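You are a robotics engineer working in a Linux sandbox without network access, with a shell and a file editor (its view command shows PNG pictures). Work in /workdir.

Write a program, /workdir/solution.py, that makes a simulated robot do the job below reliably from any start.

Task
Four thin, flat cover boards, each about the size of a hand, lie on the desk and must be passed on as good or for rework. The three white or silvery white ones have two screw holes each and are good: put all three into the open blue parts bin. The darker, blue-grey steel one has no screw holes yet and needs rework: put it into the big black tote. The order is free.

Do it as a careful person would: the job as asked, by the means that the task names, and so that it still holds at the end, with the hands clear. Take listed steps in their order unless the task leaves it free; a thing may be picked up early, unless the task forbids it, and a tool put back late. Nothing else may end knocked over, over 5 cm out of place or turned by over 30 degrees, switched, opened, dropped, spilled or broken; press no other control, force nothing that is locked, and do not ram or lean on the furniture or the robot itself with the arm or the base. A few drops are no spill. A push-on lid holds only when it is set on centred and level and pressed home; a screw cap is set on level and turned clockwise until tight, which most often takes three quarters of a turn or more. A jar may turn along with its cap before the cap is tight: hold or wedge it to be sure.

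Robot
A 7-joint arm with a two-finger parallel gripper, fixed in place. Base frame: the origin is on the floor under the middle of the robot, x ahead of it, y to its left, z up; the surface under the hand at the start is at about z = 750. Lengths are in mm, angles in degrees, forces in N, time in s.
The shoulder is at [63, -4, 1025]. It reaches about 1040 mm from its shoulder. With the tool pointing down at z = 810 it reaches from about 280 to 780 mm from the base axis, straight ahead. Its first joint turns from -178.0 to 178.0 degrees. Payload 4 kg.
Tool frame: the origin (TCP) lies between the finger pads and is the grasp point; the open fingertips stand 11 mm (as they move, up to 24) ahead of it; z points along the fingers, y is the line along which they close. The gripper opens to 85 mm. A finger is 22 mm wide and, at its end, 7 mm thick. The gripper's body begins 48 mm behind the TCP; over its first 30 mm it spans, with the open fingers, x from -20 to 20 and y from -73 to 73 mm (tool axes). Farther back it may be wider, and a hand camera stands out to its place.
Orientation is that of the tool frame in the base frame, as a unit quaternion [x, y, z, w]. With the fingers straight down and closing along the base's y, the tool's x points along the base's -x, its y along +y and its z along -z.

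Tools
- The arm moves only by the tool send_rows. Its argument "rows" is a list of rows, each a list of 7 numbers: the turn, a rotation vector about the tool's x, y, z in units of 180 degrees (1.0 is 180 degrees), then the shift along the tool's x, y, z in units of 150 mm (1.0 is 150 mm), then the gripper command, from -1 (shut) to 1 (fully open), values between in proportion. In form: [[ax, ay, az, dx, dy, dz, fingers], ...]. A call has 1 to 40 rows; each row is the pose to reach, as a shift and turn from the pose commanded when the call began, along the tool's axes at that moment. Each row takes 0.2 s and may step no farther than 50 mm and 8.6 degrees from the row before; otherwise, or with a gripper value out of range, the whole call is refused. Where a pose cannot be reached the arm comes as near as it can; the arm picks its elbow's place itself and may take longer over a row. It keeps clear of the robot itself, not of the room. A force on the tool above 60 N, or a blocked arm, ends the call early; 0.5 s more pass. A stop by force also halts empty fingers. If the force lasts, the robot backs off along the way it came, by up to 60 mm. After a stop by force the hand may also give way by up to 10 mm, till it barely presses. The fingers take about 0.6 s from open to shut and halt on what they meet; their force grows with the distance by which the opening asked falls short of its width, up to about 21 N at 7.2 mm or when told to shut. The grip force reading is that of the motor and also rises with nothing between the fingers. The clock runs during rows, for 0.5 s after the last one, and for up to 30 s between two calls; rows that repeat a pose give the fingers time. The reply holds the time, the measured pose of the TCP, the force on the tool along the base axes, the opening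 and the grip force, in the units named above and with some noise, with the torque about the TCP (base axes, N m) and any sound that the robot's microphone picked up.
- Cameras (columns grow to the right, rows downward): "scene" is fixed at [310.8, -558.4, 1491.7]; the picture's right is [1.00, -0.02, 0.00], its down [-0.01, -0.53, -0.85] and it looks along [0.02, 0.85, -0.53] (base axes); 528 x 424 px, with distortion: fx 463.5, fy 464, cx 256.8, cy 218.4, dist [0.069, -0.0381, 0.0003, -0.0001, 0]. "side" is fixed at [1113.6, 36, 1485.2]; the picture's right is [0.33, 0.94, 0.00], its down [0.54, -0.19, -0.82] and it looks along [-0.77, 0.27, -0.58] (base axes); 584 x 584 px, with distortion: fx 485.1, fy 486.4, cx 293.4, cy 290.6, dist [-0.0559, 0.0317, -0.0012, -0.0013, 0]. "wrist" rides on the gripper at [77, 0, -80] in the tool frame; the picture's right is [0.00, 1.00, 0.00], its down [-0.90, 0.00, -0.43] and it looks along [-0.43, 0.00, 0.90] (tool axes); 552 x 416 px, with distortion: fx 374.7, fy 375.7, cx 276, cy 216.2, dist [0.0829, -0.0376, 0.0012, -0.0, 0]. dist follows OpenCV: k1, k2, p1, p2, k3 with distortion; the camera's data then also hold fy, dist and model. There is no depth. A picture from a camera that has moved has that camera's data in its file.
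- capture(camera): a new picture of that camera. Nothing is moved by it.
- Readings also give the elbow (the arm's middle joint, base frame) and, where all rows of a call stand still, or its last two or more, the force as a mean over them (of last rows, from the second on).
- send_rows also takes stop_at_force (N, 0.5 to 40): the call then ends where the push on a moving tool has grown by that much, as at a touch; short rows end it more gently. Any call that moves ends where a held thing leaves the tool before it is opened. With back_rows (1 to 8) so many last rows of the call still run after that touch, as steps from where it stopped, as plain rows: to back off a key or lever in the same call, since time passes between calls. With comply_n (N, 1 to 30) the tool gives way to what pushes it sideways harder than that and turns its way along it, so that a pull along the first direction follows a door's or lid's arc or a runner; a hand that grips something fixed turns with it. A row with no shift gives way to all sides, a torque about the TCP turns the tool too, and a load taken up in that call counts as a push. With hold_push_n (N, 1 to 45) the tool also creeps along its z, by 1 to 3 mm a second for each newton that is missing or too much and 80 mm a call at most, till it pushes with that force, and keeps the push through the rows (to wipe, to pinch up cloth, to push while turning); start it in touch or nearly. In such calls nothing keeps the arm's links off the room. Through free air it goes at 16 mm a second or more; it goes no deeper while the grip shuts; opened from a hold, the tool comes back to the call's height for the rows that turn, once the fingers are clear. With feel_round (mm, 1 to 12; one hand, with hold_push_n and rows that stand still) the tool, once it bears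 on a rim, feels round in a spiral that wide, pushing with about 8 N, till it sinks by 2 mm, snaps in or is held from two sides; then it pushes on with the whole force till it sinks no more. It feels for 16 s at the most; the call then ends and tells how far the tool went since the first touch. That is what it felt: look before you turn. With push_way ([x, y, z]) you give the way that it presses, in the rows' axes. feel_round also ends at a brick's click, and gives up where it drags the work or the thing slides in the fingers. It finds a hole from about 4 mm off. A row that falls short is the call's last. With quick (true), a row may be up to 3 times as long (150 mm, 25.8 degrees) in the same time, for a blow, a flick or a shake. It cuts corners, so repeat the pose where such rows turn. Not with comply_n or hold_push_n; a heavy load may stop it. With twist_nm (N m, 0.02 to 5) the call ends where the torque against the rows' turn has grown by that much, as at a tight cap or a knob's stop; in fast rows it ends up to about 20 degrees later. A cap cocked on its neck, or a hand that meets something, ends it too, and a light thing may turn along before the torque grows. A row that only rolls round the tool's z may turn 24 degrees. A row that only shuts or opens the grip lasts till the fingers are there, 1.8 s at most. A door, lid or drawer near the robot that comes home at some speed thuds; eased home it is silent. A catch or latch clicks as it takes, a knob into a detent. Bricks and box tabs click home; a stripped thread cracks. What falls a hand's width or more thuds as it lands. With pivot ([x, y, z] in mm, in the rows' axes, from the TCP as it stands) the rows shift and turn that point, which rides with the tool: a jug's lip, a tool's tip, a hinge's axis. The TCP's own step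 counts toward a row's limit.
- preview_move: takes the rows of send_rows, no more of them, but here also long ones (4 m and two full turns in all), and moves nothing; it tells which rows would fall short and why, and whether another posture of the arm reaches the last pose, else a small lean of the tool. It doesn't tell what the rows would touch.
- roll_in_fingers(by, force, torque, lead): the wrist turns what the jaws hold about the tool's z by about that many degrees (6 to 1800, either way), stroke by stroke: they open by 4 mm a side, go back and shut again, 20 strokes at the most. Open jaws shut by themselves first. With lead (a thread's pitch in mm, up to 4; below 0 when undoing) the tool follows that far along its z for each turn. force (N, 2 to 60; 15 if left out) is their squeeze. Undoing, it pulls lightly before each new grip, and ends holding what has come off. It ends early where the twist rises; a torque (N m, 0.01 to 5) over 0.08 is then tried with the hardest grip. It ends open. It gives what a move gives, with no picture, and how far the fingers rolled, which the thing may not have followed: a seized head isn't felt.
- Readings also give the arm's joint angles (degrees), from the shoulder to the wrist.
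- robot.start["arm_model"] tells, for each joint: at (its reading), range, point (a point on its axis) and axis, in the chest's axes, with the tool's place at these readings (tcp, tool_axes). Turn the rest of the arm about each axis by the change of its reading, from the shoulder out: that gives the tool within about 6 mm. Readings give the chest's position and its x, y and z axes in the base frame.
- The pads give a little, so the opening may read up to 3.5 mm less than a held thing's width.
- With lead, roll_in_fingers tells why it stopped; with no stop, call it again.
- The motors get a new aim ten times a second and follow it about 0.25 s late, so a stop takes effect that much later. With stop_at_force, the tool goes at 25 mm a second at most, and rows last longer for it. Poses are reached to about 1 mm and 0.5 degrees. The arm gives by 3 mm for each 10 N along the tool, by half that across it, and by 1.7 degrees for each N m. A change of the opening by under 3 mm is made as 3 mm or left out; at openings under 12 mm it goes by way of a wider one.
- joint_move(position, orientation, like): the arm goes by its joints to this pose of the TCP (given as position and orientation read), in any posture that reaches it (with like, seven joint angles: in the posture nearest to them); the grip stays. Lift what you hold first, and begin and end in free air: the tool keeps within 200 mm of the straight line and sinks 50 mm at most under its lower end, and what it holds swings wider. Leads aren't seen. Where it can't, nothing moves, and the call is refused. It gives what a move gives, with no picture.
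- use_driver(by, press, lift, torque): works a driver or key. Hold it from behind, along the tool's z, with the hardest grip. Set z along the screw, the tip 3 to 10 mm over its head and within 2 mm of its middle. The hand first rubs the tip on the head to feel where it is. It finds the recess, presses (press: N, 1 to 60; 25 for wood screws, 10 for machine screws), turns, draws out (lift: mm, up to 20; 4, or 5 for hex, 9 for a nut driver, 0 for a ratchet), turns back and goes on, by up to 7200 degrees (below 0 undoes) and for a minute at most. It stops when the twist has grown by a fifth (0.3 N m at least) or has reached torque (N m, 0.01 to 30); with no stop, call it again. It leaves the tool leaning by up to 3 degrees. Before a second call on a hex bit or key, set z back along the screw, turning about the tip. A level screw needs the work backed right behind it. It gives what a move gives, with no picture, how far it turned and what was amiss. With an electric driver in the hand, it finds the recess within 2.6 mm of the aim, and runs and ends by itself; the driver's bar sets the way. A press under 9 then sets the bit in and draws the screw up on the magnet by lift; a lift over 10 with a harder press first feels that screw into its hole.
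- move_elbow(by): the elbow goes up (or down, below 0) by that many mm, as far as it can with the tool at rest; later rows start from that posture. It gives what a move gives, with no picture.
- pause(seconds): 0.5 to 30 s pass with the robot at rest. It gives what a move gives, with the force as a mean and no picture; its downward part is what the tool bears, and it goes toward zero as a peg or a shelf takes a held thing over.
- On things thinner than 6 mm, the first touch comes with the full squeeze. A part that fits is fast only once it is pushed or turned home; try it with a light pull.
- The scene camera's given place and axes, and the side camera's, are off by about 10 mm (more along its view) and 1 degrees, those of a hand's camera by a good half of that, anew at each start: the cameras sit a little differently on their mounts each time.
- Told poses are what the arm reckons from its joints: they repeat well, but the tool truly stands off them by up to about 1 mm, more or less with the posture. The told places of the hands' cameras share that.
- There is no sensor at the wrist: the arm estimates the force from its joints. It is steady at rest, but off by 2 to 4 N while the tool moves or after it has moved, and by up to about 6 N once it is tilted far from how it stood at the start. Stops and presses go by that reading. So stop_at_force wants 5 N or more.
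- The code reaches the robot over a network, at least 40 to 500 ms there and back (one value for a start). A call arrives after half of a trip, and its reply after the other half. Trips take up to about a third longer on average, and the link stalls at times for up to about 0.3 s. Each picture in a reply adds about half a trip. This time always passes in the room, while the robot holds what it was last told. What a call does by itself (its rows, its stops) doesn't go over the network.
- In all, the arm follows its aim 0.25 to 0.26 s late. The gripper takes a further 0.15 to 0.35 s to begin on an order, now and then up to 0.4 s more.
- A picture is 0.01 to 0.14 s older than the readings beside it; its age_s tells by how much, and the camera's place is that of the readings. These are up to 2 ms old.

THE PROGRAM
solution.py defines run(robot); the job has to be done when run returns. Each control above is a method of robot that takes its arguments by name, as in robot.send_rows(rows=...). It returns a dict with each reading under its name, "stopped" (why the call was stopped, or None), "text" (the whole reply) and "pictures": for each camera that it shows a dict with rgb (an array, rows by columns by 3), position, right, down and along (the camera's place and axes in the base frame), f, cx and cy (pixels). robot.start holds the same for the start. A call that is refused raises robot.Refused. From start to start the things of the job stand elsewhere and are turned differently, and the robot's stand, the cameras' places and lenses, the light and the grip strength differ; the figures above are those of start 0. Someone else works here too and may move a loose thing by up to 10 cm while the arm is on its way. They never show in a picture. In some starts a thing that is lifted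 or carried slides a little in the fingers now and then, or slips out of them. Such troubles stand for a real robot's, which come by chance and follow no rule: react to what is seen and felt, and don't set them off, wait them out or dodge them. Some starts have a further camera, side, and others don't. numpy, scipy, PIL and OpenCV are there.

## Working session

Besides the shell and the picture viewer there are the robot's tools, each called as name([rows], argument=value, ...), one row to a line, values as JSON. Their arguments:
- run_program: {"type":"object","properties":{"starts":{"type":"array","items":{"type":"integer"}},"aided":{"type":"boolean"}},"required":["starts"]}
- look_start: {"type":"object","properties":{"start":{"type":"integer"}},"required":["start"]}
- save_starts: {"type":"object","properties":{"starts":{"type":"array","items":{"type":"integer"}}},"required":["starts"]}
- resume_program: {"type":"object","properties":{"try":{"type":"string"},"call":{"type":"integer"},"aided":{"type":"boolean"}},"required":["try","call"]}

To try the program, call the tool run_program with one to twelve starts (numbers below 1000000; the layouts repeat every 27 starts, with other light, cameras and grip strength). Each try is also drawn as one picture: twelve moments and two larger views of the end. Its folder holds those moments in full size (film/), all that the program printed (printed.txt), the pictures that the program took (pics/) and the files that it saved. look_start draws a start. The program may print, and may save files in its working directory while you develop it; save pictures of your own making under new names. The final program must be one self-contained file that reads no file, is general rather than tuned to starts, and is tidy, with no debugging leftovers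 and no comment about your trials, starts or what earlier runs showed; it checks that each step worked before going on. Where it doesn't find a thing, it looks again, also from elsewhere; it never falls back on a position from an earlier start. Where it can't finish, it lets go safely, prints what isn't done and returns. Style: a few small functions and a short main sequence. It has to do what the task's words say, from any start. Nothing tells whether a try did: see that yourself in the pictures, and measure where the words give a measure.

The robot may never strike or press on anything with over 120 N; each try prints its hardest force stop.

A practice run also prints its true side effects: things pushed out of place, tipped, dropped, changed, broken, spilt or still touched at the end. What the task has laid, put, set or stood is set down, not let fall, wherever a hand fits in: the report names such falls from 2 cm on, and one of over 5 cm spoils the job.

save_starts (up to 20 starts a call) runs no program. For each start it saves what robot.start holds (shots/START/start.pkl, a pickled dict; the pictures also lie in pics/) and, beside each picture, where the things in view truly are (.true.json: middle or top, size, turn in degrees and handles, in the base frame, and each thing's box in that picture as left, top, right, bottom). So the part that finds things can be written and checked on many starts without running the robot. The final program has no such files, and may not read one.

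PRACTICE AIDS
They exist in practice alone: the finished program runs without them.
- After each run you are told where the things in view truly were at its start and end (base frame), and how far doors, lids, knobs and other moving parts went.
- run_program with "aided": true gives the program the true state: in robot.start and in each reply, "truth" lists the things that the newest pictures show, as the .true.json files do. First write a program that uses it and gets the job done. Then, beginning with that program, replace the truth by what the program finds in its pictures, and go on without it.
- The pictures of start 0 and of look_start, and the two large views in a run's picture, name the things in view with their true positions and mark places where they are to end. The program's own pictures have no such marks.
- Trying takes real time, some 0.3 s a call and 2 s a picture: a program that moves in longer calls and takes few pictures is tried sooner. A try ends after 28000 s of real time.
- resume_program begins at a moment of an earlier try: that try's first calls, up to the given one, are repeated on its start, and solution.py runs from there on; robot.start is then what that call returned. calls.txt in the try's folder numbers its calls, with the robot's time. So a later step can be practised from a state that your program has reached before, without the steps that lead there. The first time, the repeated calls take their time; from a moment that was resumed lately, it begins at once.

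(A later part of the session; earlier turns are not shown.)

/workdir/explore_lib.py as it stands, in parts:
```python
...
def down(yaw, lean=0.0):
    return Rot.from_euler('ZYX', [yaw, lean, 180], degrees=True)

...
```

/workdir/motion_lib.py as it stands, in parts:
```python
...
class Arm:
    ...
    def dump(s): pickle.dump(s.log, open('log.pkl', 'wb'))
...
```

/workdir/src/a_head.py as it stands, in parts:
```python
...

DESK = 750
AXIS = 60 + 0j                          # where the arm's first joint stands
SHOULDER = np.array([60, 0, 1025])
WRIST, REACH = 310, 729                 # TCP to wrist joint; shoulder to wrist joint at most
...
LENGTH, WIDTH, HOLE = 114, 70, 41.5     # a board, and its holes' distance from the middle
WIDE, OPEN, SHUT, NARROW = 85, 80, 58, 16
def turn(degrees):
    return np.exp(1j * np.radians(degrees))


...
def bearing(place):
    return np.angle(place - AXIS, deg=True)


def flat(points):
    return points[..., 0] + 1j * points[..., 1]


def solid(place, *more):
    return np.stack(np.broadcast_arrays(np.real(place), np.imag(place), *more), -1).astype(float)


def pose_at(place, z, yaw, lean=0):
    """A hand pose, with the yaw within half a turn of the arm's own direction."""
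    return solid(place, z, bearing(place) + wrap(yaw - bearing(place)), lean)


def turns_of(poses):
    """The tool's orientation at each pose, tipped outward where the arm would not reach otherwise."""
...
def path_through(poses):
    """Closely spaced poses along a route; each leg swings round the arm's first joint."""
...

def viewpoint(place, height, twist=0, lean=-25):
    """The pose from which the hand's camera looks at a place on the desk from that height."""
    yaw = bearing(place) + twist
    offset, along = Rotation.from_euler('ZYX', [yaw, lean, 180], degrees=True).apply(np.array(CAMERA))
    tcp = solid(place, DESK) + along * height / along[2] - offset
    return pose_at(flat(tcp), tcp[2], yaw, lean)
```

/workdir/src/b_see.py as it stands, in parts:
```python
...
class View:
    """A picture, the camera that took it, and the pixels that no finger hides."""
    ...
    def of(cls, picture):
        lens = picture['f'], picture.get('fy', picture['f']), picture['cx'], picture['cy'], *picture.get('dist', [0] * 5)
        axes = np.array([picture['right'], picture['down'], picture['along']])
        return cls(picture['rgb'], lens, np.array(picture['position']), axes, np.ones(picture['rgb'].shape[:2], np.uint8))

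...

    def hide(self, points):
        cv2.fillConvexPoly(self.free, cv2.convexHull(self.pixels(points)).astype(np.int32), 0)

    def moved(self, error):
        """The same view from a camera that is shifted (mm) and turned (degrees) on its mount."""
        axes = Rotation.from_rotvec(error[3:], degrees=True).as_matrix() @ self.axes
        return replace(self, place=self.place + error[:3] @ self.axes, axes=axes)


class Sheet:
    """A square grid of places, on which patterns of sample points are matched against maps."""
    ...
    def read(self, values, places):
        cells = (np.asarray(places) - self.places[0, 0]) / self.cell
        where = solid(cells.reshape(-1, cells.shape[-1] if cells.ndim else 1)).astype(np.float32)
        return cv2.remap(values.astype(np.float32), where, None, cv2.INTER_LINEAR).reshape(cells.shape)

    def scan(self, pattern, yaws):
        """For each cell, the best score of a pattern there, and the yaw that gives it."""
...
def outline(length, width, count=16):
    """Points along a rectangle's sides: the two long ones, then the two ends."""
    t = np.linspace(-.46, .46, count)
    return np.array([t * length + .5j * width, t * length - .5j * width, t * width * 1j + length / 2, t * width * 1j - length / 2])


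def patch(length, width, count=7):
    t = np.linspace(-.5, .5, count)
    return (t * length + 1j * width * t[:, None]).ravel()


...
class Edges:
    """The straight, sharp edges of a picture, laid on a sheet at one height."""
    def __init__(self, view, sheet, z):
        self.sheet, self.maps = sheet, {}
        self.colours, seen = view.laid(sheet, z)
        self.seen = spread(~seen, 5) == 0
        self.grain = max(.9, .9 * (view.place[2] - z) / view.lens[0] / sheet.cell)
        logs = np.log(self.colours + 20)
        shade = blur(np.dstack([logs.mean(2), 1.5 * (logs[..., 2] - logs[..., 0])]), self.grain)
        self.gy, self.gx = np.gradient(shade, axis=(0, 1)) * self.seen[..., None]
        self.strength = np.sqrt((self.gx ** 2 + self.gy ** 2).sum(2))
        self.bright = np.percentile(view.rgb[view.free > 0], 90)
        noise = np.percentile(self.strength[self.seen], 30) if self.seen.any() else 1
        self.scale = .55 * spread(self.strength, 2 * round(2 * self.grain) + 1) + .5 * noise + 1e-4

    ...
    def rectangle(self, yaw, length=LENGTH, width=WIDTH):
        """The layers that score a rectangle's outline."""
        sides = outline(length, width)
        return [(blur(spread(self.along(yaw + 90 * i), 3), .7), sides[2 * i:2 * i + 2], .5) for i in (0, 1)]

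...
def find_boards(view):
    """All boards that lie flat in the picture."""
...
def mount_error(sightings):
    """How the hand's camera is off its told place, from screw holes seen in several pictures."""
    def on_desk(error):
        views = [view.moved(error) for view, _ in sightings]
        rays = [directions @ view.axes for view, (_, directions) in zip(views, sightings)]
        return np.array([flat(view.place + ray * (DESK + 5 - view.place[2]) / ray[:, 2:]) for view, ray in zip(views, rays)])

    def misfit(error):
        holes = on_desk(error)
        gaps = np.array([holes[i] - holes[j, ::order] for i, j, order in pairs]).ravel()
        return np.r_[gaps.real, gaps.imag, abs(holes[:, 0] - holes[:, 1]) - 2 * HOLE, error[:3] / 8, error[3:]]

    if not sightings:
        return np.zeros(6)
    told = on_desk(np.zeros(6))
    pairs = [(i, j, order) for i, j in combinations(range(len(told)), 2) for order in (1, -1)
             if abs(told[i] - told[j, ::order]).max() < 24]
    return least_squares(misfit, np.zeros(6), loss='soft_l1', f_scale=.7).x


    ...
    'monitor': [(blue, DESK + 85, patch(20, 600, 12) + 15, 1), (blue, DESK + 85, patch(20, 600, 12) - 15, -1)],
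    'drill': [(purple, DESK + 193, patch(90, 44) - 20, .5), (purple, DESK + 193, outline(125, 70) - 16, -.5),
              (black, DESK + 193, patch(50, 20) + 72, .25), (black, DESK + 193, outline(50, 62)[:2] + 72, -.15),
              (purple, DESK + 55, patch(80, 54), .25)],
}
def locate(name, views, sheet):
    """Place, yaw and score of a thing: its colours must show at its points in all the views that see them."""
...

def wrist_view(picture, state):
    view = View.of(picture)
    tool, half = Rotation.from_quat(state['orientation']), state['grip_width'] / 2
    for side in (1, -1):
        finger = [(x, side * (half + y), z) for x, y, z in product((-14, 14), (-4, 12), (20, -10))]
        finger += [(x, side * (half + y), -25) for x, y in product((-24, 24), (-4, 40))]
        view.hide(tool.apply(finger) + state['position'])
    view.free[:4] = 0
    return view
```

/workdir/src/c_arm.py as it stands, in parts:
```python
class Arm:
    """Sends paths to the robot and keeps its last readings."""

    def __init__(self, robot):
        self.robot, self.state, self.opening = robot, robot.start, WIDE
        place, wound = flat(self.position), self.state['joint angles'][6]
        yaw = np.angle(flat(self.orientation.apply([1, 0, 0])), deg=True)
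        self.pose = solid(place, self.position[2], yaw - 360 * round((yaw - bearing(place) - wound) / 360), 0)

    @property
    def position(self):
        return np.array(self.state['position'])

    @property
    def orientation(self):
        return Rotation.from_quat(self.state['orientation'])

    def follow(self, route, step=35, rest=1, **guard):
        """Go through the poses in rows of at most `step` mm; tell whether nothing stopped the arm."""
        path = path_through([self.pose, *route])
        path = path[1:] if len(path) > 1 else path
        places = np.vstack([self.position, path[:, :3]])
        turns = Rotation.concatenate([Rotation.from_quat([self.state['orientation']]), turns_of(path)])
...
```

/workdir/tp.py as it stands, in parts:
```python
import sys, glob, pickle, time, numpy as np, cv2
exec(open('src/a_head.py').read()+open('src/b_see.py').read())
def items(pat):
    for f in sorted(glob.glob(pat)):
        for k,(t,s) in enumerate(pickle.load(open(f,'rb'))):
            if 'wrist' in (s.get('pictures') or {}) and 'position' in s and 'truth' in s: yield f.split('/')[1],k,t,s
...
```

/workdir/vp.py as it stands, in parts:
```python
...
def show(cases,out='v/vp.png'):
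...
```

View /workdir/v/d.jpg

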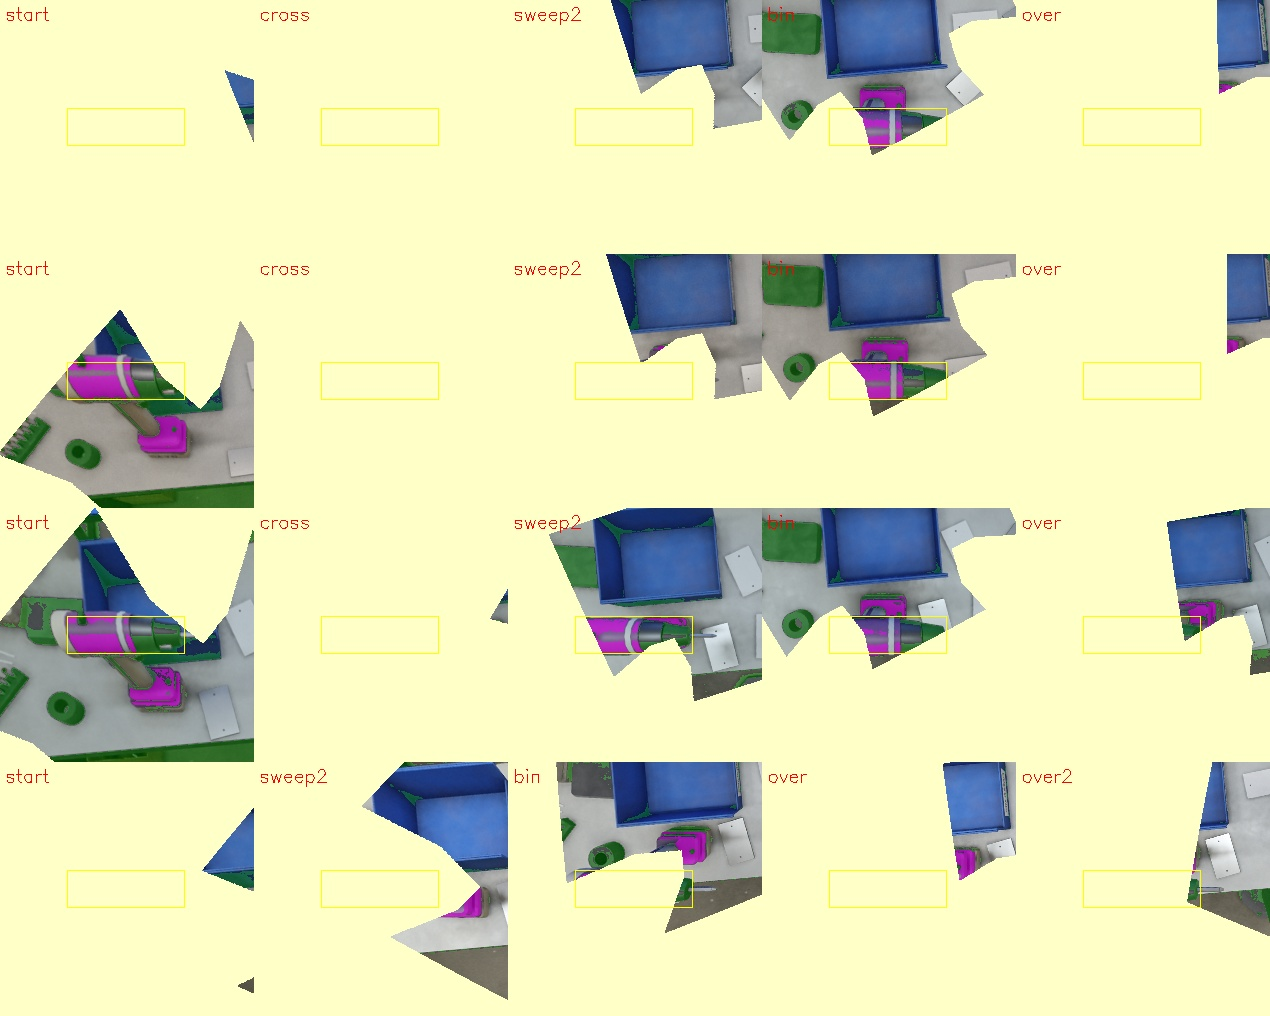

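```bash
cd /workdir && python - <<'EOF'
s=open('src/b_see.py').read()
s=s.replace('''    'drill': [(purple, DESK + 193, patch(90, 44) - 20, .5), (purple, DESK + 193, outline(125, 70) - 16, -.5),
              (black, DESK + 193, patch(50, 20) + 72, .25), (black, DESK + 193, outline(50, 62)[:2] + 72, -.15),
              (purple, DESK + 55, patch(80, 54), .25)],''','''    'drill': [(purple, DESK + 193, patch(78, 46) - 24, .5), (purple, DESK + 193, outline(125, 68) - 14, -.5),
              (black, DESK + 193, patch(44, 22) + 82, .3), (black, DESK + 193, outline(44, 56)[:2] + 88, -.2),
              (purple, DESK + 55, patch(80, 54), .2)],''')
s=s.replace("> .11])","> .11])").replace('''             if abs(told[i] - told[j, ::order]).max() < 24]''','''             if sightings[i][2] == sightings[j][2] and abs(told[i] - told[j, ::order]).max() < 24]''')
s=s.replace("for view, _ in sightings]","for view, _, _ in sightings]").replace("for view, (_, directions) in zip","for view, (_, directions, _) in zip")
s+='''

class Eyes:
    """The hand's camera, which calibrates itself on the screw holes that it sees."""

    def __init__(self, arm):
        self.arm, self.told, self.sightings, self.error, self.touches = arm, [], [], np.zeros(6), 0

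    @property
    def views(self):
        return [view.moved(self.error) for view in self.told]

    def look(self):
        self.told.append(wrist_view(self.arm.robot.capture(camera='wrist')['pictures']['wrist'], self.arm.state))
        return self.told[-1].moved(self.error)

    def learn(self, boards):
        """Take in the holes of the newest picture; they are matched with those seen since a board was last touched."""
        view = self.told[-1].moved(self.error)
        self.sightings += [(self.told[-1], (solid(board.holes, DESK + 4) - view.place) @ view.axes.T, self.touches)
                           for board in boards if board.holes is not None]
        self.error = mount_error(self.sightings)

    def track(self, board, shift, swing):
        """A fresh, close measurement of a board that should lie where it was last seen."""
        def measure(view):
            return Edges(view, Sheet(board.place, 90, 1), DESK + 4).board(board.place, board.yaw, shift, swing)
        self.learn([measure(self.look())])
        return measure(self.told[-1].moved(self.error))
'''
open('src/b_see.py','w').write(s)
s=open('src/a_head.py').read()
s=s.replace('''def viewpoint(place, height, twist=0, lean=-25):
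    """The pose from which the hand's camera looks at a place on the desk from that height."""''','''def viewpoint(place, height, twist=0, lean=-25, z=DESK):
    """The pose from which the hand's camera looks at a place at level z from that height above it."""''').replace("tcp = solid(place, DESK) +","tcp = solid(place, z) +")
s=s.replace("DESK = 750\n","DESK, ABOVE = 750, 1060                 # the desk's top, and a level over all that stands on it\n")
s+='''

def at_level(pose, z):
    return np.r_[pose[:2], z, pose[3:]]


def backed(pose, distance):
    """The pose drawn back along the fingers."""
    return pose - np.r_[turns_of(pose).apply([0, 0, distance])[0], 0, 0]


def twist_of(pose):
    return abs(pose[3] - bearing(flat(pose)))
'''
open('src/a_head.py','w').write(s)
EOF
cat > src/d_plan.py <<'EOF'


# ---------------------------------------------------------------- planning

def walls(length, width, height, thick):
    return [box for side in (.5, -.5) for box in ((side * (length - thick), thick, width, 0, height),
                                                  (side * (width - thick) * 1j, length, thick, 0, height))]


SHAPES = {  # boxes: middle in the thing's own axes, length, width, bottom and top over the desk
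    'bin': walls(250, 190, 90, 6),
    'tote': walls(336, 252, 170, 12),
    'monitor': [(30, 60, 1400, 60, 520)],
    'drill': [(3, 110, 78, 0, 64), (-3, 86, 44, 60, 170), (-21, 134, 58, 163, 238), (77, 66, 48, 168, 218), (126, 40, 14, 186, 200)],
}
BOARD = [(0, LENGTH, WIDTH, -20, 20)]
HOLDERS = {True: ('bin', 90, 4), False: ('tote', 170, 7)}   # name, rim and floor over the desk


def boxes_of(shape, place, yaw):
    return [(place + middle * turn(yaw), turn(-yaw), np.array([length, width, top - bottom]) / 2, DESK + (top + bottom) / 2)
            for middle, length, width, bottom, top in shape]


def gaps(boxes, points):
    """The distance from each point to the nearest box; below zero inside one."""
    nearest = np.full(points.shape[:-1], 500.)
    for middle, unturn, half, level in boxes:
        beyond = abs(solid((flat(points) - middle) * unturn, points[..., 2] - level)) - half
        nearest = np.minimum(nearest, norm(beyond.clip(0), axis=-1) + beyond.max(-1).clip(max=0))
    return nearest


def hand(opening, offset=None):
    """Balls (x, y, z, radius in the tool's axes) that cover the hand, and a held board even if it swings down."""
    balls = [(0, 0, -z, 42) for z in range(100, 280, 35)] + [(0, 0, -WRIST, 62), (-38, 0, -92, 28), (80, 0, -92, 30)]
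    for side in (1, -1):
        balls += [(0, side * (opening / 2 + 6), z, 14) for z in (4, -14)]
        balls += [(x, side * (opening / 2 + 17), z, 16) for x in (-8, 8) for z in (-35, -55)]
        balls += [(0, side * 48, -78, 20), (0, side * 15, -72, 30), (52, side * 25, -150, 29)]
        if offset is not None:
            for x in (offset - 45, offset, offset + 45):
                balls += [(x, side * 22, 14, 16), (.65 * x, side * 22, 14 + .76 * x * np.sign(offset), 16)]
    return np.array(balls, float)


class Scene:
    """What stands on the desk, and where the desk is bare."""

    def __init__(self, things, views):
        self.things = things
        self.boxes = [box for name in things if name in SHAPES for box in boxes_of(SHAPES[name], *things[name])]
        self.holders = boxes_of([(0, 250, 190, -20, 20)], *things['bin']) + boxes_of([(0, 336, 252, -20, 20)], *things['tote'])
        self.sheet = Sheet((things['bin'][0] + things['tote'][0]) / 2, 700, 3)
        laid = [(view.laid(self.sheet, DESK), view.bright) for view in views]
        light = sum((rgb.min(2) > .62 * bright) & seen for (rgb, seen), bright in laid)
        self.bare = light > .35 * sum(seen for (_, seen), _ in laid)
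        top = (self.bare | (gaps(self.holders, solid(self.sheet.places, DESK)) < 0)).astype(np.uint8)
        top = cv2.morphologyEx(top, cv2.MORPH_CLOSE, cv2.getStructuringElement(cv2.MORPH_ELLIPSE, (41, 41)))
        self.inland = cv2.distanceTransform(top, cv2.DIST_L2, 5) * self.sheet.cell

    def room(self, path, balls):
        """The hand's clearance at each pose of a path."""
        points = path[:, None, :3] + balls[:, :3] @ turns_of(path).as_matrix().transpose(0, 2, 1)
        return (gaps(self.boxes, points) - balls[:, 3]).min(1)

    def on_desk(self, place):
        return self.sheet.read(self.inland, place) > 5 and gaps(self.holders, solid(place, DESK)) > 0

    def clutter(self, places):
        return 1 - self.sheet.read(self.bare, places).mean()


@dataclass
class Grip:
    """A way to take a board across its width, `offset` short of its middle so that a slip only tilts it."""
    board: Board
    flip: int
    offset: int
    opening: int
    merit: float = 0

    def pose(self, z):
        yaw = self.board.yaw + self.flip
        return pose_at(self.board.place - self.offset * turn(yaw), z, yaw)


def berth(scene, good, offset, twist=0):
    """The pose that lays a held board in its holder with the most room, and that room."""
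    name, _, floor = HOLDERS[good]
    place, yaw = scene.things[name if good else 'tray']
    options = []
    for flip, shift in product((0, 180), (0,) if good else (0, 12, -12, 24, -24)):
        pose = pose_at(place + (shift - offset) * turn(yaw + flip), DESK + floor + 16, yaw + flip)
        room = scene.room(path_through([pose, at_level(pose, ABOVE)]), hand(OPEN, offset)).min()
        cost = abs(shift) / 4 + abs(pose[3] - bearing(flat(pose)) - twist) / 40 + 100 * (twist_of(pose) > 160)
        options.append((min(room, 25) - cost, room, pose))
    return max(options, key=lambda option: option[0])[:0:-1]


def best_grip(scene, board, boards, failed=()):
    """The grip on a board with the most room around an upright hand, or None."""
    others = [box for other in boards if other is not board for box in boxes_of(BOARD, other.place, other.yaw)]
    grips = []
    for flip, offset, opening in product((0, 180), (32, -32, 40, -40, 20, -20), (OPEN, OPEN - 3)):
        grip = Grip(board, flip, offset, opening)
        pose = grip.pose(DESK + 13)
        tips = flat(pose) + (patch(22, 7, 4) + np.array([[1j], [-1j]]) * (opening / 2 + 3.5)) * turn(pose[3])
        gap = gaps(others, solid(tips, DESK)).min()
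        if twist_of(pose) > 160 or not 300 < abs(flat(pose) - AXIS) < REACH - 5 or gap < 3:
            continue
        room = scene.room(path_through([pose, at_level(pose, ABOVE)]), hand(opening)).min()
        misses = sum(abs(place - flat(pose)) < 15 for place in failed)
        if room > 14 and misses < 2:
            grip.merit = (min(room, 35) + 2 * min(gap, 8) - abs(abs(offset) - 32) - 8 * (offset < 0) - 3 * (OPEN - opening)
                          - twist_of(pose) / 30 - 25 * scene.clutter(tips) - 25 * misses)
            grips.append(grip)
    return max(grips, key=lambda grip: grip.merit, default=None)


def best_shift(scene, board, boards, failed):
    """Short slides over bare desk after which the board can be gripped, the best first."""
    others = [other for other in boards if other is not board]
    boxes = scene.boxes + [box for other in others for box in boxes_of(BOARD, other.place, other.yaw)]
    body = board.place + patch(LENGTH, WIDTH, 9) * turn(board.yaw)
    options = []
    for distance, heading in product((30, 60, 90, 130), range(0, 360, 20)):
        shift = distance * turn(heading)
        trail = body + shift * np.linspace(0, 1, 7)[:, None]
        gap = gaps(boxes, solid(trail, DESK + 2)).min(1)
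        inland = scene.sheet.read(scene.inland, trail.mean(1))
        if inland.min() < min(inland[0] - 3, 60) or gap[-1] < 5:
            continue
        grip = best_grip(scene, replace(board, place=board.place + shift), others, failed)
        if grip:
            rubbing = max(min(gap[0], 4) - gap.min(), 0)
            options.append((grip.merit - distance / 8 - 6 * rubbing - 150 * scene.clutter(trail[2:]), shift))
    return [shift for _, shift in sorted(options, key=lambda option: -option[0])]


def best_slide(scene, board, shift):
    """The way in, the way out and the room of a hand that presses on the board and shifts it."""
    options = []
    for yaw, lean, offset in product(range(0, 360, 30), (0, 15, -15, 30, -30), (0, 25, -25)):
        tip = pose_at(board.place + offset * turn(board.yaw), DESK + 5, yaw, lean)
        start = backed(tip, 24)
        end = pose_at(flat(start) + shift, start[2], yaw, lean)
        if max(twist_of(start), twist_of(end)) < 150:
            ways = [[pose, backed(pose, 170), at_level(backed(pose, 170), ABOVE)] for pose in (start, end)]
            room = scene.room(path_through(ways[0][::-1] + ways[1]), hand(NARROW)).min()
            options.append((min(room, 40) - abs(lean) / 4 - abs(offset) / 4 - twist_of(start) / 25, *ways, room))
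    return max(options, key=lambda option: option[0])[1:]


def best_route(scene, start, goal, offset=None):
    """Up, across and down with room to spare; a held board stays low and well inside the desk's edge."""
    balls, options = hand(OPEN, offset), []
    asides = [0] if offset is None else [0, *(size * turn(heading) for size in (70, 140) for heading in range(0, 360, 45))]
    for level, aside in product(range(DESK + 70, ABOVE + 61, 45), asides):
        rise = at_level(start, max(start[2], level)) + solid(aside, 0, 0, 0)
        route = [at_level(start, start[2] + 30)] * (aside != 0) + [rise, at_level(goal, max(goal[2], level)), goal]
        path = path_through([start, *route])
        room = scene.room(path, balls)
        cost = len(path) + ((40 - room).clip(0) ** 2).sum() / 60
        if offset is not None:
            height = path[:, 2] - DESK
            inland = scene.sheet.read(scene.inland, flat(path) + offset * turn(path[:, 3]))
            cost += (height / 200 + (50 + .35 * height - inland).clip(0) / 10).sum()
        if room.min() > min(room[0], room[-1], 10) - 2:
            options.append((cost, route))
    return min(options, key=lambda option: option[0])[1] if options else None
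EOF
cat > src/e_job.py <<'EOF'


# ---------------------------------------------------------------- the job

class Job:
    """The steps of the job; each one tells whether it worked."""

    def __init__(self, robot):
        self.arm = Arm(robot)
        self.eyes = Eyes(self.arm)
        self.scene, self.held = None, None
        self.left = {True: 3, False: 1}
        self.expected, self.failed = [], []

    def travel(self, goal, step=38):
        """Go to a pose round all known things; take up again if the arm falls short on the way."""
        offset = self.held.offset if self.held else None
        for _ in range(4):
            route = best_route(self.scene, self.arm.pose, goal, offset) if self.scene else [goal]
            if route and self.arm.follow(route, step):
                return True
            if not route or self.arm.state['stopped']:
                break
        return False

    def look_from(self, pose):
        """The boards on the desk that show from that pose."""
        self.arm.opening = WIDE
        if self.scene and self.scene.room(pose[None], hand(WIDE)).min() < 20:
            return []
        self.travel(pose)
        boards = [board for board in find_boards(self.eyes.look()) if not self.scene or self.scene.on_desk(board.place)]
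        self.eyes.learn(boards)
        return boards

    def survey(self):
        """Sweep the desk, then look straight at the bin, the tote and the drill to place them."""
        self.travel(at_level(self.arm.pose, max(self.arm.pose[2], ABOVE)))
        first, fixed = len(self.eyes.told), View.of(self.arm.robot.capture(camera='scene')['pictures']['scene'])
        ahead = bearing(flat(fixed.place + fixed.axes[2] * (DESK - fixed.place[2]) / fixed.axes[2, 2]))
        wide, things = Sheet(AXIS + 400 * turn(ahead), 800, 6), {}
        for sweep in ((20, -8, -36), (-64, -22, 6, 34)):
            for swing in sweep:
                self.look_from(viewpoint(AXIS + 600 * turn(ahead + swing), 470, lean=-35))
            for name in ('drill', 'bin', 'tote'):
                if name not in things:
                    things.update(self.inspect(name, locate(name, [fixed] + self.eyes.views[first:], wide), first))
            if len(things) == 3:
                break
        if 'bin' not in things or 'tote' not in things:
            return False
        middle = .6 * things['bin'][0] + .4 * things['tote'][0]
        self.expected = [board.place for board in self.look_from(viewpoint(middle - 60 * turn(bearing(middle)), 470, 120, -20))]
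        views = self.eyes.views[first:]
        things = {name: locate(name, views, Sheet(place, 260, 3))[:2] for name, (place, _) in things.items()}
        things['tray'] = find_tray(views, *things['tote'])
        things.update(find_monitor(views, things['bin'], Sheet(middle, 600, 5)))
        self.scene = Scene(things, views)
        return True

    def inspect(self, name, guess, first):
        """Look at a thing from above, and from other sides until it shows clearly."""
        place, _, score = guess
        z, height, lean, least, clear = INSPECT[name]
        for count, twist in enumerate((0, 50, -50), 1):
            if score < .15:
                break
            self.look_from(viewpoint(place, height, twist, lean, z))
            place, yaw, score = locate(name, self.eyes.views[first:], Sheet(place, 300, 4))
            if count >= least and score > clear:
                return {name: (place, yaw)}
        return {name: (place, yaw)} if score > .7 * clear else {}

    def search(self):
        """The boards that lie on the desk; while some are missing it is looked over from several places."""
        ends = self.scene.things['bin'][0], self.scene.things['tote'][0]
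        middle = .6 * ends[0] + .4 * ends[1]
        looks = [(np.mean(self.expected) if self.expected else middle, 0)]
        if any(self.left.values()):
            spots = [ends[0] + share * (ends[1] - ends[0]) - 90 * turn(bearing(middle)) for share in (.4, .15, .65, 0)]
            looks += [(place, twist) for twist in (0, 100, -100) for place in self.expected + spots]
        for place, twist in looks:
            boards = self.look_from(viewpoint(place, 430, twist))
            if any(self.misses(board) < 6 for board in boards):
                unseen = [place for place in self.expected if all(abs(place - board.place) > 105 for board in boards)]
                self.expected = [board.place for board in boards] + unseen[:max(sum(self.left.values()) - len(boards), 0)]
                return boards
        return []

    def misses(self, board):
        return sum(abs(place - board.place) < 48 for place in self.failed)

    def lower(self, z, force, slack):
        """Sink until the hand bears on something; feel again, harder, if that comes more than `slack` above z."""
        for limit in (force, force + 3, force + 7):
            holding = self.holding()
            self.arm.follow([at_level(self.arm.pose, z - 7)], step=4, stop_at_force=limit)
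            if self.arm.position[2] < z + slack or holding and not self.holding():
                break
        return self.arm.position[2] - z

    def holding(self):
        return abs(self.arm.state['grip_width'] - WIDTH) < 3.5

    def set_fingers(self, opening, rise=0):
        self.arm.opening = opening
        self.arm.follow([at_level(self.arm.pose, self.arm.position[2] + rise)], rest=4)

    def withdraw(self):
        self.arm.follow([at_level(self.arm.pose, self.arm.pose[2] + 25)], step=10, rest=0)
        self.travel(at_level(self.arm.pose, max(self.arm.pose[2], ABOVE)))

    def pick(self, grip):
        """Come down on a board, checking twice that it still lies there, and shut the fingers on it."""
        self.arm.opening = grip.opening
        for height, shift, swing in ((170, 10, 5), (38, 4, 2)):
            pose = grip.pose(DESK + height)
            if not (self.travel(pose) if height > 100 else self.arm.follow([pose], step=20)):
                return False
            seen = self.eyes.track(grip.board, shift, swing)
            if height < 100 and not grip.board.good:
                seen.good = False
            if seen.score < (.55 if seen.good != grip.board.good else .3 if height > 100 else .22):
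                return False
            grip.board = seen
        self.eyes.touches += 1
        self.arm.follow([grip.pose(DESK + 30)], step=5)
        if self.lower(DESK + 13, 6, 1.8) > 8:
            return False
        self.set_fingers(SHUT, rise=1.5)
        if not self.holding():
            self.set_fingers(grip.opening, rise=2)
            return False
        self.held = grip
        return True

    def put(self, pose, clear):
        """Carry the held board over a pose and lay it down there; tell whether it is down."""
        if self.travel(at_level(pose, clear), step=30) and self.holding():
            self.arm.follow([at_level(pose, pose[2] + 25)], step=5, rest=0, stop_at_force=12)
            if self.holding():
                self.lower(pose[2], 7, 14)
            if self.arm.position[2] < pose[2] + 28:
                self.set_fingers(OPEN - 2)
                self.held = None
                return True
        return False

    def deliver(self, grip):
        """Take a board to its holder. If it can't go in it is laid back; if it slips out it is looked for."""
        if not self.pick(grip):
            self.failed.append(flat(grip.pose(DESK)))
            return self.withdraw()
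        good, start = grip.board.good, grip.pose(DESK + 16)
        self.expected = [place for place in self.expected if abs(place - grip.board.place) > 30]
        self.arm.follow([at_level(self.arm.pose, DESK + 45)], step=10, rest=0)
        pose, _ = berth(self.scene, good, grip.offset, start[3] - bearing(flat(start)))
        if self.holding() and self.put(pose, DESK + HOLDERS[good][1] + 60):
            self.left[good] = max(self.left[good] - 1, 0)
        elif self.holding():
            self.put(start, DESK + 100)
            self.expected.append(grip.board.place)
            self.withdraw()
            self.survey()
        else:
            self.expected.append(flat(self.arm.pose))
        if self.held and not self.holding():
            self.held = None
        self.withdraw()

    def slide(self, board, boards):
        """Press on a board that can't be gripped where it lies and slide it to where it can."""
        for shift in best_shift(self.scene, board, boards, self.failed)[:4]:
            way_in, way_out, room = best_slide(self.scene, board, shift)
            if room > 10:
                break
        else:
            return False
        self.arm.opening = NARROW
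        self.eyes.touches += 1
        hover = at_level(way_in[0], way_in[0][2] + 22)
        if self.travel(way_in[2]) and self.arm.follow([way_in[1], hover], step=15) and self.lower(way_in[0][2], 6, 9) < 16:
            press = dict(hold_push_n=9, push_way=self.arm.orientation.inv().apply([0, 0, -1]).tolist())
            self.arm.follow([self.arm.pose], rest=4, **press)
            if self.arm.follow([at_level(way_out[0], self.arm.position[2])], step=6, **press):
                self.expected = [place + shift * (abs(place - board.place) < 30) for place in self.expected]
        way = min(way_in, way_out, key=lambda way: norm(way[0][:3] - self.arm.position))
        self.arm.follow([at_level(self.arm.pose, self.arm.pose[2] + 12), *way[1:]], step=20)
        return True

    def handle(self, boards):
        """Deliver the board that is easiest to grip; if none can be gripped, slide one free."""
        open_boards = [board for board in boards if self.misses(board) < 6]
        grips = [grip for board in open_boards if self.misses(board) < 3 and (grip := best_grip(self.scene, board, boards, self.failed))]
        if grips:
            return self.deliver(max(grips, key=lambda grip: grip.merit + 12 * grip.board.good))
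        board = min(open_boards, key=self.misses)
        self.failed += [board.place] * (1 if self.slide(board, boards) else 3)


def run(robot):
    job = Job(robot)
    try:
        if job.survey():
            for _ in range(24):
                boards = job.search()
                if not boards:
                    break
                job.handle(boards)
    except robot.Refused as refusal:
        print('The robot refused a move:', refusal)
    for good, count in job.left.items():
        if count:
            print(f'Not done: {count} board(s) not seen into the {HOLDERS[good][0]}.')
EOF
python - <<'EOF'
s=open('/workdir/src/b_see.py').read()
s=s.replace('''    def hide(self, points):''','''    @property
    def bright(self):
        """The brightness of the lightest large surface, which is the desk."""
        return np.percentile(self.rgb[self.free > 0], 90)

    def hide(self, points):''').replace("self.bright = np.percentile(view.rgb[view.free > 0], 90)","self.bright = view.bright")
s=s.replace('''def wrist_view''','''INSPECT = {     # level looked at, camera's height over it, the hand's lean, fewest looks, score of a clear sight
    'bin': (DESK, 490, -35, 1, .45), 'tote': (DESK, 560, -35, 1, .45), 'drill': (DESK + 170, 310, -30, 2, .4),
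}


def find_tray(views, place, yaw):
    """The low tray in the tote, from the view most nearly over it; if none shows, the tote's middle."""
    edges = Edges(min(views, key=lambda view: abs(flat(view.place) - place)), Sheet(place, 190, 2), DESK + 44)
    scores, yaws = edges.sheet.scan(lambda angle: edges.rectangle(angle, 190, 130), yaw + np.arange(0, 180, 3))
    peak = np.unravel_index((scores * (abs(edges.sheet.places - place) < 90)).argmax(), scores.shape)
    return (edges.sheet.places[peak], yaws[peak]) if scores[peak] > .35 else (place, yaw + 90)


def find_monitor(views, bin_spot, sheet):
    """The monitor's face, which is as blue as the bin."""
    views = [replace(view, free=view.free.copy()) for view in views]
    corners = bin_spot[0] + patch(270, 210, 2) * turn(bin_spot[1])
    for view in views:
        if abs(flat(view.place) - bin_spot[0]) < 550:
            view.hide(np.vstack([solid(corners, DESK), solid(corners, DESK + 95)]))
    *spot, score = locate('monitor', views, sheet)
    return {'monitor': spot} if score > .2 else {}


def wrist_view''')
open('/workdir/src/b_see.py','w').write(s)
EOF
cat > src/z_dev.py <<'EOF'


# DEV
import pickle as _pk, time as _tm, traceback as _tb
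_LOG = []; _RUN = run
def _f(x):
    if isinstance(x, Grip): return f'grip({_f(x.board)} f{x.flip} o{x.offset} w{x.opening} m{x.merit:.0f})'
    if isinstance(x, Board): return f"{'sw'[bool(x.good)]}({x.place.real:.0f},{x.place.imag:.0f},{x.yaw:.0f} s{x.score:.2f})"
    if isinstance(x, (complex, np.complexfloating)): return f'({x.real:.0f},{x.imag:.0f})'
    if isinstance(x, (float, np.floating)): return f'{x:.2f}' if abs(x) < 2 else f'{x:.1f}' if abs(x) < 30 else f'{x:.0f}'
    if isinstance(x, dict): return ' '.join(f'{k}{_f(v)}' for k, v in x.items())
    if isinstance(x, (list, tuple, np.ndarray)): return '[' + ' '.join(_f(v) for v in x) + ']'
    return str(x)
_OUT = []
def _say(*a): _OUT.append(' '.join(x if isinstance(x, str) else _f(x) for x in a))
def _wrap(owner, name, show):
    old = getattr(owner, name) if owner else globals()[name]
    def new(*a, **k):
        r = old(*a, **k); show(r, *a, **k); return r
    setattr(owner, name, new) if owner else globals().__setitem__(name, new)
_EV = []
def _follow(r, arm, route, step=35, rest=1, **g):
    s = arm.state; err = np.degrees((turns_of(arm.pose) * arm.orientation.inv()).magnitude()[0])
    _say('   go', len(route), route[-1], '->', s['position'], s['force'], s['grip_width'], s['clock'], (s['stopped'] or '')[:70])
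    if not r and not g or 'left the tool' in (s['stopped'] or '') or err > 3:
        _say('   TEXT', s['text'][:200].replace('\n', '|'), '...', s['text'][-250:].replace('\n', '|'))
        _EV.append(('LOST' if 'left the tool' in (s['stopped'] or '') else 'STOP' if s['stopped'] else 'short' if not r else 'turn') + _f(s['position']))
_wrap(Arm, 'follow', _follow)
_wrap(Job, 'look_from', lambda r, j, p: _say('look', len(j.eyes.told) - 1, r, j.eyes.error))
_wrap(Job, 'inspect', lambda r, j, n, g, f: _say('inspect', n, g, r))
_wrap(None, 'locate', lambda r, n, v, s: _say('  locate', n, r))
_wrap(Job, 'survey', lambda r, j: (_say('survey', r, j.scene.things if j.scene else None), _EV.append('survey' if r else 'NOSURVEY')))
_wrap(Eyes, 'track', lambda r, e, b, s, w: _say('track', len(e.told) - 1, b, '->', r, e.error))
_wrap(Job, 'pick', lambda r, j, g: (_say('pick', r, g), _EV.append(('pick' if r else 'MISS') + 'sw'[bool(g.board.good)])))
_wrap(Job, 'put', lambda r, j, p, c: (_say('put', r, p, j.arm.position), _EV.append(f'put{j.arm.position[2] - p[2]:.0f}' if r else 'NOPUT')))
_wrap(Job, 'slide', lambda r, j, b, bs: (_say('slide', r, b), _EV.append('slide' if r else 'NOSLIDE')))
_wrap(None, 'best_slide', lambda r, s, b, sh: _say('  best_slide', sh, r[0][0], r[2]))
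_wrap(None, 'berth', lambda r, *a: _say('  berth', r))
_wrap(Eyes, 'look', lambda r, e: _LOG.append((e.told[-1], e.error, e.arm.state)))
_JOB = []
_wrap(Job, '__init__', lambda r, j, robot: _JOB.append(j))
def run(robot):
    t0 = _tm.process_time()
    try:
        _RUN(robot)
    except Exception:
        print(_tb.format_exc()[-900:])
    finally:
        print(' '.join(_EV), f'cpu{_tm.process_time() - t0:.0f}')
        open('trace.txt', 'w').write('\n'.join(_OUT))
        _pk.dump(([(vars(v), e, s) for v, e, s in _LOG], _JOB[0].scene and _JOB[0].scene.things), open('views.pkl', 'wb'))
EOF
cat > build.sh <<'EOF'
#!/bin/bash
cd /workdir; cat src/a_head.py src/b_see.py src/c_arm.py src/d_plan.py src/e_job.py > final.py
if [ "$1" = final ]; then cp final.py solution.py; else cat final.py src/z_dev.py > solution.py; fi
python -c "import solution" && wc -l final.py
EOF
chmod +x build.sh; grep -n "DBG\|DEP" src/b_see.py; ./build.sh
```

```text
845 final.py
```

run_program(starts=[7,8])

```text
start 7: the program ran to its end; ended at 67 s after 31 calls; force stops 0; side effects: cover is still touched; picture: runs/014_start7/film.png
truly, at the start (base frame, mm): blank cover plate middle [467.0, 414.0, 752.0], turned -136.0 degrees; cover plates bin middle [760.0, 265.0, 795.0], turned -135.0 degrees; steel blank plate middle [508.0, 575.0, 751.0], turned -46.0 degrees; black storage tote middle [110.0, 739.0, 835.0], turned -132.0 degrees; blank cover plate middle [594.0, 424.0, 752.0], turned -135.0 degrees; blank cover plate middle [453.0, 264.0, 752.0], turned -113.0 degrees; heat shrink sleeve middle [221.0, 550.0, 752.0], turned -43.0 degrees; heat shrink sleeve middle [276.0, 506.0, 752.0], turned -69.0 degrees; heat shrink sleeve middle [233.0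, 566.0, 752.0], turned -47.0 degrees
truly, at the end (base frame, mm): blank cover plate middle [467.0, 415.0, 779.0], turned -136.0 degrees; cover plates bin middle [760.0, 265.0, 795.0], turned -135.0 degrees; steel blank plate middle [508.0, 575.0, 751.0], turned -46.0 degrees; black storage tote middle [110.0, 739.0, 835.0], turned -132.0 degrees; blank cover plate middle [594.0, 424.0, 752.0], turned -135.0 degrees; blank cover plate middle [453.0, 264.0, 752.0], turned -113.0 degrees; heat shrink sleeve middle [300.0, 539.0, 752.0], turned -77.0 degrees; heat shrink sleeve middle [288.0, 523.0, 752.0], turned -73.0 degrees; heat shrink sleeve middle [312.0, 555.0, 752.0], turned -81.0 degrees; heat shrink sleeve middle [276.0, 506.0, 752.0], turned -69.0 degrees; black test lead middle [301.0, 580.0, 752.0]; purple cordless drill chuck middle [590.0, 185.0, 943.0], turned to -0.0 degrees (shut 0.0, open 360.0); drill battery pack middle [653.0, 132.0, 772.0], turned -130.0 degrees; heat shrink sleeve middle [245.0, 583.0, 752.0], turned -51.0 degrees; heat shrink sleeve middle [233.0, 566.0, 752.0], turned -47.0 degrees; heat shrink sleeve middle [257.0, 599.0, 752.0], turned -55.0 degrees
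truly, parts that move: telephone one key slides from 0 (shut) to 3 (open) mm: -0 at the start, -0 to -0 on the way, -0 at the end; telephone four key slides from 0 (shut) to 3 (open) mm: -0 at the start, -0 to -0 on the way, -0 at the end; telephone seven key slides from 0 (shut) to 3 (open) mm: -0 at the start, -0 to -0 on the way, -0 at the end; telephone two key slides from 0 (shut) to 3 (open) mm: -0 at the start, -0 to -0 on the way, -0 at the end; telephone five key slides from 0 (shut) to 3 (open) mm: -0 at the start, -0 to -0 on the way, -0 at the end; purple cordless drill chuck turns from 0 (shut) to 360 (open) degrees: -0 at the start, -0 to -0 on the way, -0 at the end; purple cordless drill direction switch turns from -20 (shut) to 20 (open) degrees: 20 at the start, 20 to 20 on the way, 20 at the end; stubby impact driver chuck turns from 0 (shut) to 360 (open) degrees: -0 at the start, -0 to -0 on the way, -0 at the end
.py", line 789, in deliver
    if self.holding() and self.put(pose, DESK + HOLDERS[good][1] + 60):
                          ~~~~~~~~^^^^^^^^^^^^^^^^^^^^^^^^^^^^^^^^^^^^
  File "solution.py", line 864, in new
    r = old(*a, **k); show(r, *a, **k); return r
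  File "solution.py", line 770, in put
    if self.travel(at_level(pose, clear), step=30) and self.holding():
       ~~~~~~~~~~~^^^^^^^^^^^^^^^^^^^^^^^^^^^^^^^^
  File "solution.py", line 650, in travel
    route = best_route(self.scene, self.arm.pose, goal, offset) if self.scene else [goal]
            ~~~~~~~~~~^^^^^^^^^^^^^^^^^^^^^^^^^^^^^^^^^^^^^^^^^
  File "solution.py", line 621, in best_route
    route = [at_level(start, start[2] + 30)] * (aside != 0) + [rise, at_level(goal, max(goal[2], level)), goal]
            ~~~~~~~~~~~~~~~~~~~~~~~~~~~~~~~~~^~~~~~~~~~~~~~
TypeError: can't multiply sequence by non-int of type 'numpy.bool'

short[431 444 1125] short[442 429 1121] survey short[458 411 1118] pickw cpu22

start 8: the program ran to its end; ended at 71 s after 36 calls; force stops 0; side effects: cover is still touched; picture: runs/014_start8/film.png
truly, at the start (base frame, mm): blank cover plate middle [344.0, 463.0, 752.0], turned -54.0 degrees; cover plates bin middle [689.0, 265.0, 795.0], turned -135.0 degrees; steel blank plate middle [417.0, 530.0, 751.0], turned -45.0 degrees; black storage tote middle [39.0, 739.0, 835.0], turned -132.0 degrees; blank cover plate middle [522.0, 458.0, 752.0], turned -137.0 degrees; blank cover plate middle [443.0, 231.0, 752.0], turned 66.0 degrees; heat shrink sleeve middle [150.0, 550.0, 752.0], turned -43.0 degrees; heat shrink sleeve middle [205.0, 506.0, 752.0], turned -69.0 degrees; heat shrink sleeve middle [162.0, 566.0, 752.0], turned -47.0 degrees
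truly, at the end (base frame, mm): blank cover plate middle [297.0, 428.0, 777.0], turned -54.0 degrees; cover plates bin middle [689.0, 265.0, 795.0], turned -135.0 degrees; steel blank plate middle [417.0, 530.0, 751.0], turned -45.0 degrees; black storage tote middle [39.0, 739.0, 835.0], turned -132.0 degrees; blank cover plate middle [522.0, 458.0, 752.0], turned -137.0 degrees; blank cover plate middle [443.0, 231.0, 752.0], turned 66.0 degrees; heat shrink sleeve middle [205.0, 506.0, 752.0], turned -69.0 degrees; heat shrink sleeve middle [217.0, 523.0, 752.0], turned -73.0 degrees; heat shrink sleeve middle [229.0, 539.0, 752.0], turned -77.0 degrees; heat shrink sleeve middle [241.0, 555.0, 752.0], turned -81.0 degrees; black test lead middle [230.0, 580.0, 752.0]; heat shrink sleeve middle [150.0, 550.0, 752.0], turned -43.0 degrees; heat shrink sleeve middle [162.0, 566.0, 752.0], turned -47.0 degrees; heat shrink sleeve middle [174.0, 583.0, 752.0], turned -51.0 degrees; heat shrink sleeve middle [186.0, 599.0, 752.0], turned -55.0 degrees; heat shrink sleeve middle [198.0, 615.0, 752.0], turned -59.0 degrees
truly, parts that move: purple cordless drill chuck turns from 0 (shut) to 360 (open) degrees: -0 at the start, -0 to -0 on the way, -0 at the end; purple cordless drill direction switch turns from -20 (shut) to 20 (open) degrees: 20 at the start, 20 to 20 on the way, 20 at the end; stubby impact driver chuck turns from 0 (shut) to 360 (open) degrees: -0 at the start, -0 to -0 on the way, -0 at the end; monitor power key slides from 0 (shut) to 3 (open) mm: -0 at the start, -0 to -0 on the way, -0 at the end; telephone one key slides from 0 (shut) to 3 (open) mm: -0 at the start, -0 to -0 on the way, -0 at the end; telephone two key slides from 0 (shut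) to 3 (open) mm: -0 at the start, -0 to -0 on the way, -0 at the end; telephone four key slides from 0 (shut) to 3 (open) mm: -0 at the start, -0 to -0 on the way, -0 at the end; telephone three key slides from 0 (shut) to 3 (open) mm: -0 at the start, -0 to -0 on the way, -0 at the end
.py", line 789, in deliver
    if self.holding() and self.put(pose, DESK + HOLDERS[good][1] + 60):
                          ~~~~~~~~^^^^^^^^^^^^^^^^^^^^^^^^^^^^^^^^^^^^
  File "solution.py", line 864, in new
    r = old(*a, **k); show(r, *a, **k); return r
  File "solution.py", line 770, in put
    if self.travel(at_level(pose, clear), step=30) and self.holding():
       ~~~~~~~~~~~^^^^^^^^^^^^^^^^^^^^^^^^^^^^^^^^
  File "solution.py", line 650, in travel
    route = best_route(self.scene, self.arm.pose, goal, offset) if self.scene else [goal]
            ~~~~~~~~~~^^^^^^^^^^^^^^^^^^^^^^^^^^^^^^^^^^^^^^^^^
  File "solution.py", line 621, in best_route
    route = [at_level(start, start[2] + 30)] * (aside != 0) + [rise, at_level(goal, max(goal[2], level)), goal]
            ~~~~~~~~~~~~~~~~~~~~~~~~~~~~~~~~~^~~~~~~~~~~~~~
TypeError: can't multiply sequence by non-int of type 'numpy.bool'

survey MISSw pickw cpu23
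```

```bash
cd /workdir && sed -i 's/\* (aside != 0) +/* bool(aside) +/' src/d_plan.py && grep -v "^   go" runs/014_start7/trace.txt | cut -c1-520; echo; grep -A22 "^survey" runs/014_start8/trace.txt | cut -c1-220
```

```text
look 0 [] [0.00 0.00 0.00 0.00 0.00 0.00]
look 1 [w(464,422,134 s1.28) w(590,432,135 s1.25) s(504,581,134 s0.75)] [0.00 0.04 0.27 0.00 0.01 -0.00]
look 2 [w(594,432,135 s1.30) w(454,271,158 s1.24)] [1.57 6.1 -0.73 0.29 -0.10 0.24]
  locate drill [(649,141) 141 0.29]
look 3 [] [1.57 6.1 -0.73 0.29 -0.10 0.24]
  locate drill [(649,134) 141 0.41]
look 4 [w(461,409,134 s1.28) w(587,420,135 s1.25) w(448,259,158 s1.01)] [3.7 2.5 -3.8 0.00 -0.32 -0.16]
  locate drill [(654,130) 140 0.45]
inspect drill [(649,141) 141 0.29] drill[(654,130) 140]
  locate bin [(761,261) 135 0.48]
look 5 [] [3.7 2.5 -3.8 0.00 -0.32 -0.16]
  locate bin [(763,265) 134 0.62]
inspect bin [(761,261) 135 0.48] bin[(763,265) 134]
  locate tote [(131,724) 47 0.43]
look 6 [] [3.7 2.5 -3.8 0.00 -0.32 -0.16]
  locate tote [(110,740) 48 0.63]
inspect tote [(131,724) 47 0.43] tote[(110,740) 48]
   TEXT clock: 41.2|position: [430.6, 443.9, 1125.1]|orientation: [0.193, 0.964, 0.053, -0.178]|force: [-0.7, 1.0, -0.7]|moment: [-0.06, -0.17, 0.07]|grip_width: 85.2|gripper_force: 0.0|joint angles: [34.9, 5 ... row 11 (row 11: joint 6 at its end (1 is at the shoulder); short by 11.0 mm and 2.0 degrees)|joints allow a turn about the tool's z of: [280.0, -70.0]|chest position: [-0.1, 0.1, 1024.6]|chest axes: [[1.0, 0.0, 0.0], [0.0, 1.0, 0.0], [0.0, 0.0, 1.0]]
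   TEXT clock: 42.2|position: [442.3, 429.3, 1121.3]|orientation: [0.154, 0.973, 0.048, -0.165]|force: [-1.5, 1.0, 0.5]|moment: [-0.07, -0.26, 0.12]|grip_width: 85.2|gripper_force: 0.1|joint angles: [34.3, 51 ... : row 2 (row 2: joint 6 at its end (1 is at the shoulder); short by 25.0 mm and 5.0 degrees)|joints allow a turn about the tool's z of: [290.0, -70.0]|chest position: [-0.1, 0.1, 1024.6]|chest axes: [[1.0, 0.0, 0.0], [0.0, 1.0, 0.0], [0.0, 0.0, 1.0]]
look 7 [w(467,415,134 s1.28) w(594,425,135 s1.27) s(508,575,134 s0.69)] [4.4 2.6 -3.9 0.05 -0.26 -0.15]
  locate drill [(656,130) 141 0.47]
  locate bin [(762,265) 134 0.63]
  locate tote [(110,740) 48 0.67]
  locate monitor [(758,477) 45 0.67]
survey True drill[(656,130) 141] bin[(762,265) 134] tote[(110,740) 48] tray[(122,730) 141] monitor[(758,477) 45]
   TEXT clock: 48.9|position: [458.0, 411.0, 1117.9]|orientation: [0.119, 0.98, 0.048, -0.151]|force: [-2.0, -1.1, -1.8]|moment: [0.26, -0.32, -0.08]|grip_width: 85.2|gripper_force: 0.0|joint angles: [33.6, 5 ... n: row 1 (row 1: joint 6 at its end (1 is at the shoulder); short by 6.0 mm and 7.0 degrees)|joints allow a turn about the tool's z of: [290.0, -60.0]|chest position: [-0.1, 0.1, 1024.6]|chest axes: [[1.0, 0.0, 0.0], [0.0, 1.0, 0.0], [0.0, 0.0, 1.0]]
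look 8 [w(467,415,134 s1.33) w(595,425,135 s1.30) s(509,575,134 s0.71)] [4.6 2.7 -3.9 0.05 -0.24 -0.15]
track 9 w(467,415,134 s1.33) -> w(468,415,134 s1.26) [4.4 1.23 -4.3 0.21 -0.26 -0.16]
track 10 w(468,415,134 s1.26) -> w(468,415,134 s1.25) [4.1 1.08 -4.4 0.22 -0.29 -0.16]
pick True grip(w(468,415,134 s1.25) f0 o32 w80 m48)
  berth [[740 288 770 -46 0.00] 14.0]

survey True drill[(586,127) 141] bin[(694,265) 135] tote[(40,739) 48] tray[(34,743) 141] monitor[(710,455) 45]
   go 3 [412 456 1075 52 -25.0] -> [412 456 1074] [1.60 0.80 0.50] 85 48 
look 8 [w(524,457,133 s1.28) w(345,462,36 s1.19) s(419,529,135 s0.81)] [-5.3 2.7 -0.73 -0.20 -0.33 0.82]
   go 3 [319 443 920 36 0.00] -> [318 443 920] [0.60 0.30 -1.20] 80 52 
track 9 w(345,462,36 s1.19) -> w(345,462,36 s1.22) [-4.4 0.97 -0.92 -0.00 -0.23 0.80]
   go 1 [319 444 788 36 0.00] -> [319 444 788] [0.60 0.00 0.20] 80 54 
track 10 w(345,462,36 s1.22) -> s(339,457,37 s0.16) [-4.4 0.97 -0.92 -0.00 -0.23 0.80]
pick False grip(w(345,462,36 s1.22) f0 o32 w80 m50)
   go 1 [319 444 813 36 0.00] -> [319 444 814] [0.90 0.40 -0.30] 80 55 
   go 3 [319 444 1060 36 0.00] -> [319 442 1060] [0.20 0.80 0.50] 80 57 
   go 3 [410 457 1075 53 -25.0] -> [410 457 1075] [0.90 -0.30 -0.20] 85 59 
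look 11 [w(524,457,133 s1.23) w(299,428,36 s1.21) s(419,530,135 s0.80)] [-4.4 1.01 -0.93 -0.01 -0.23 0.81]
   go 3 [273 409 920 36 0.00] -> [274 409 919] [-0.40 1.40 -0.10] 80 63 
track 12 w(299,428,36 s1.21) -> w(299,428,36 s1.20) [-4.4 0.88 -0.90 0.01 -0.23 0.81]
   go 1 [273 409 788 36 0.00] -> [273 409 788] [0.20 0.90 0.30] 80 65 
track 13 w(299,428,36 s1.20) -> w(299,427,36 s1.15) [-4.6 0.62 -0.78 0.04 -0.26 0.81]
   go 1 [273 409 780 36 0.00] -> [273 408 780] [0.80 -0.20 1.30] 80 66 
   go 1 [273 409 756 36 0.00] -> [273 409 763] [-1.10 0.40 2.0] 80 68 stopped in row 7: the force on the tool changed by as much as was aske
   go 1 [273 409 765 36 0.00] -> [274 409 767] [1.60 -1.30 5.0] 70 70 
pick True grip(w(299,427,36 s1.15) f0 o32 w80 m50)
   go 1 [273 409 795 36 0.00] -> [272 409 792] [1.10 0.50 -0.60] 70 71 
  berth [[671 287 770 -45 0.00] 16.0]
```

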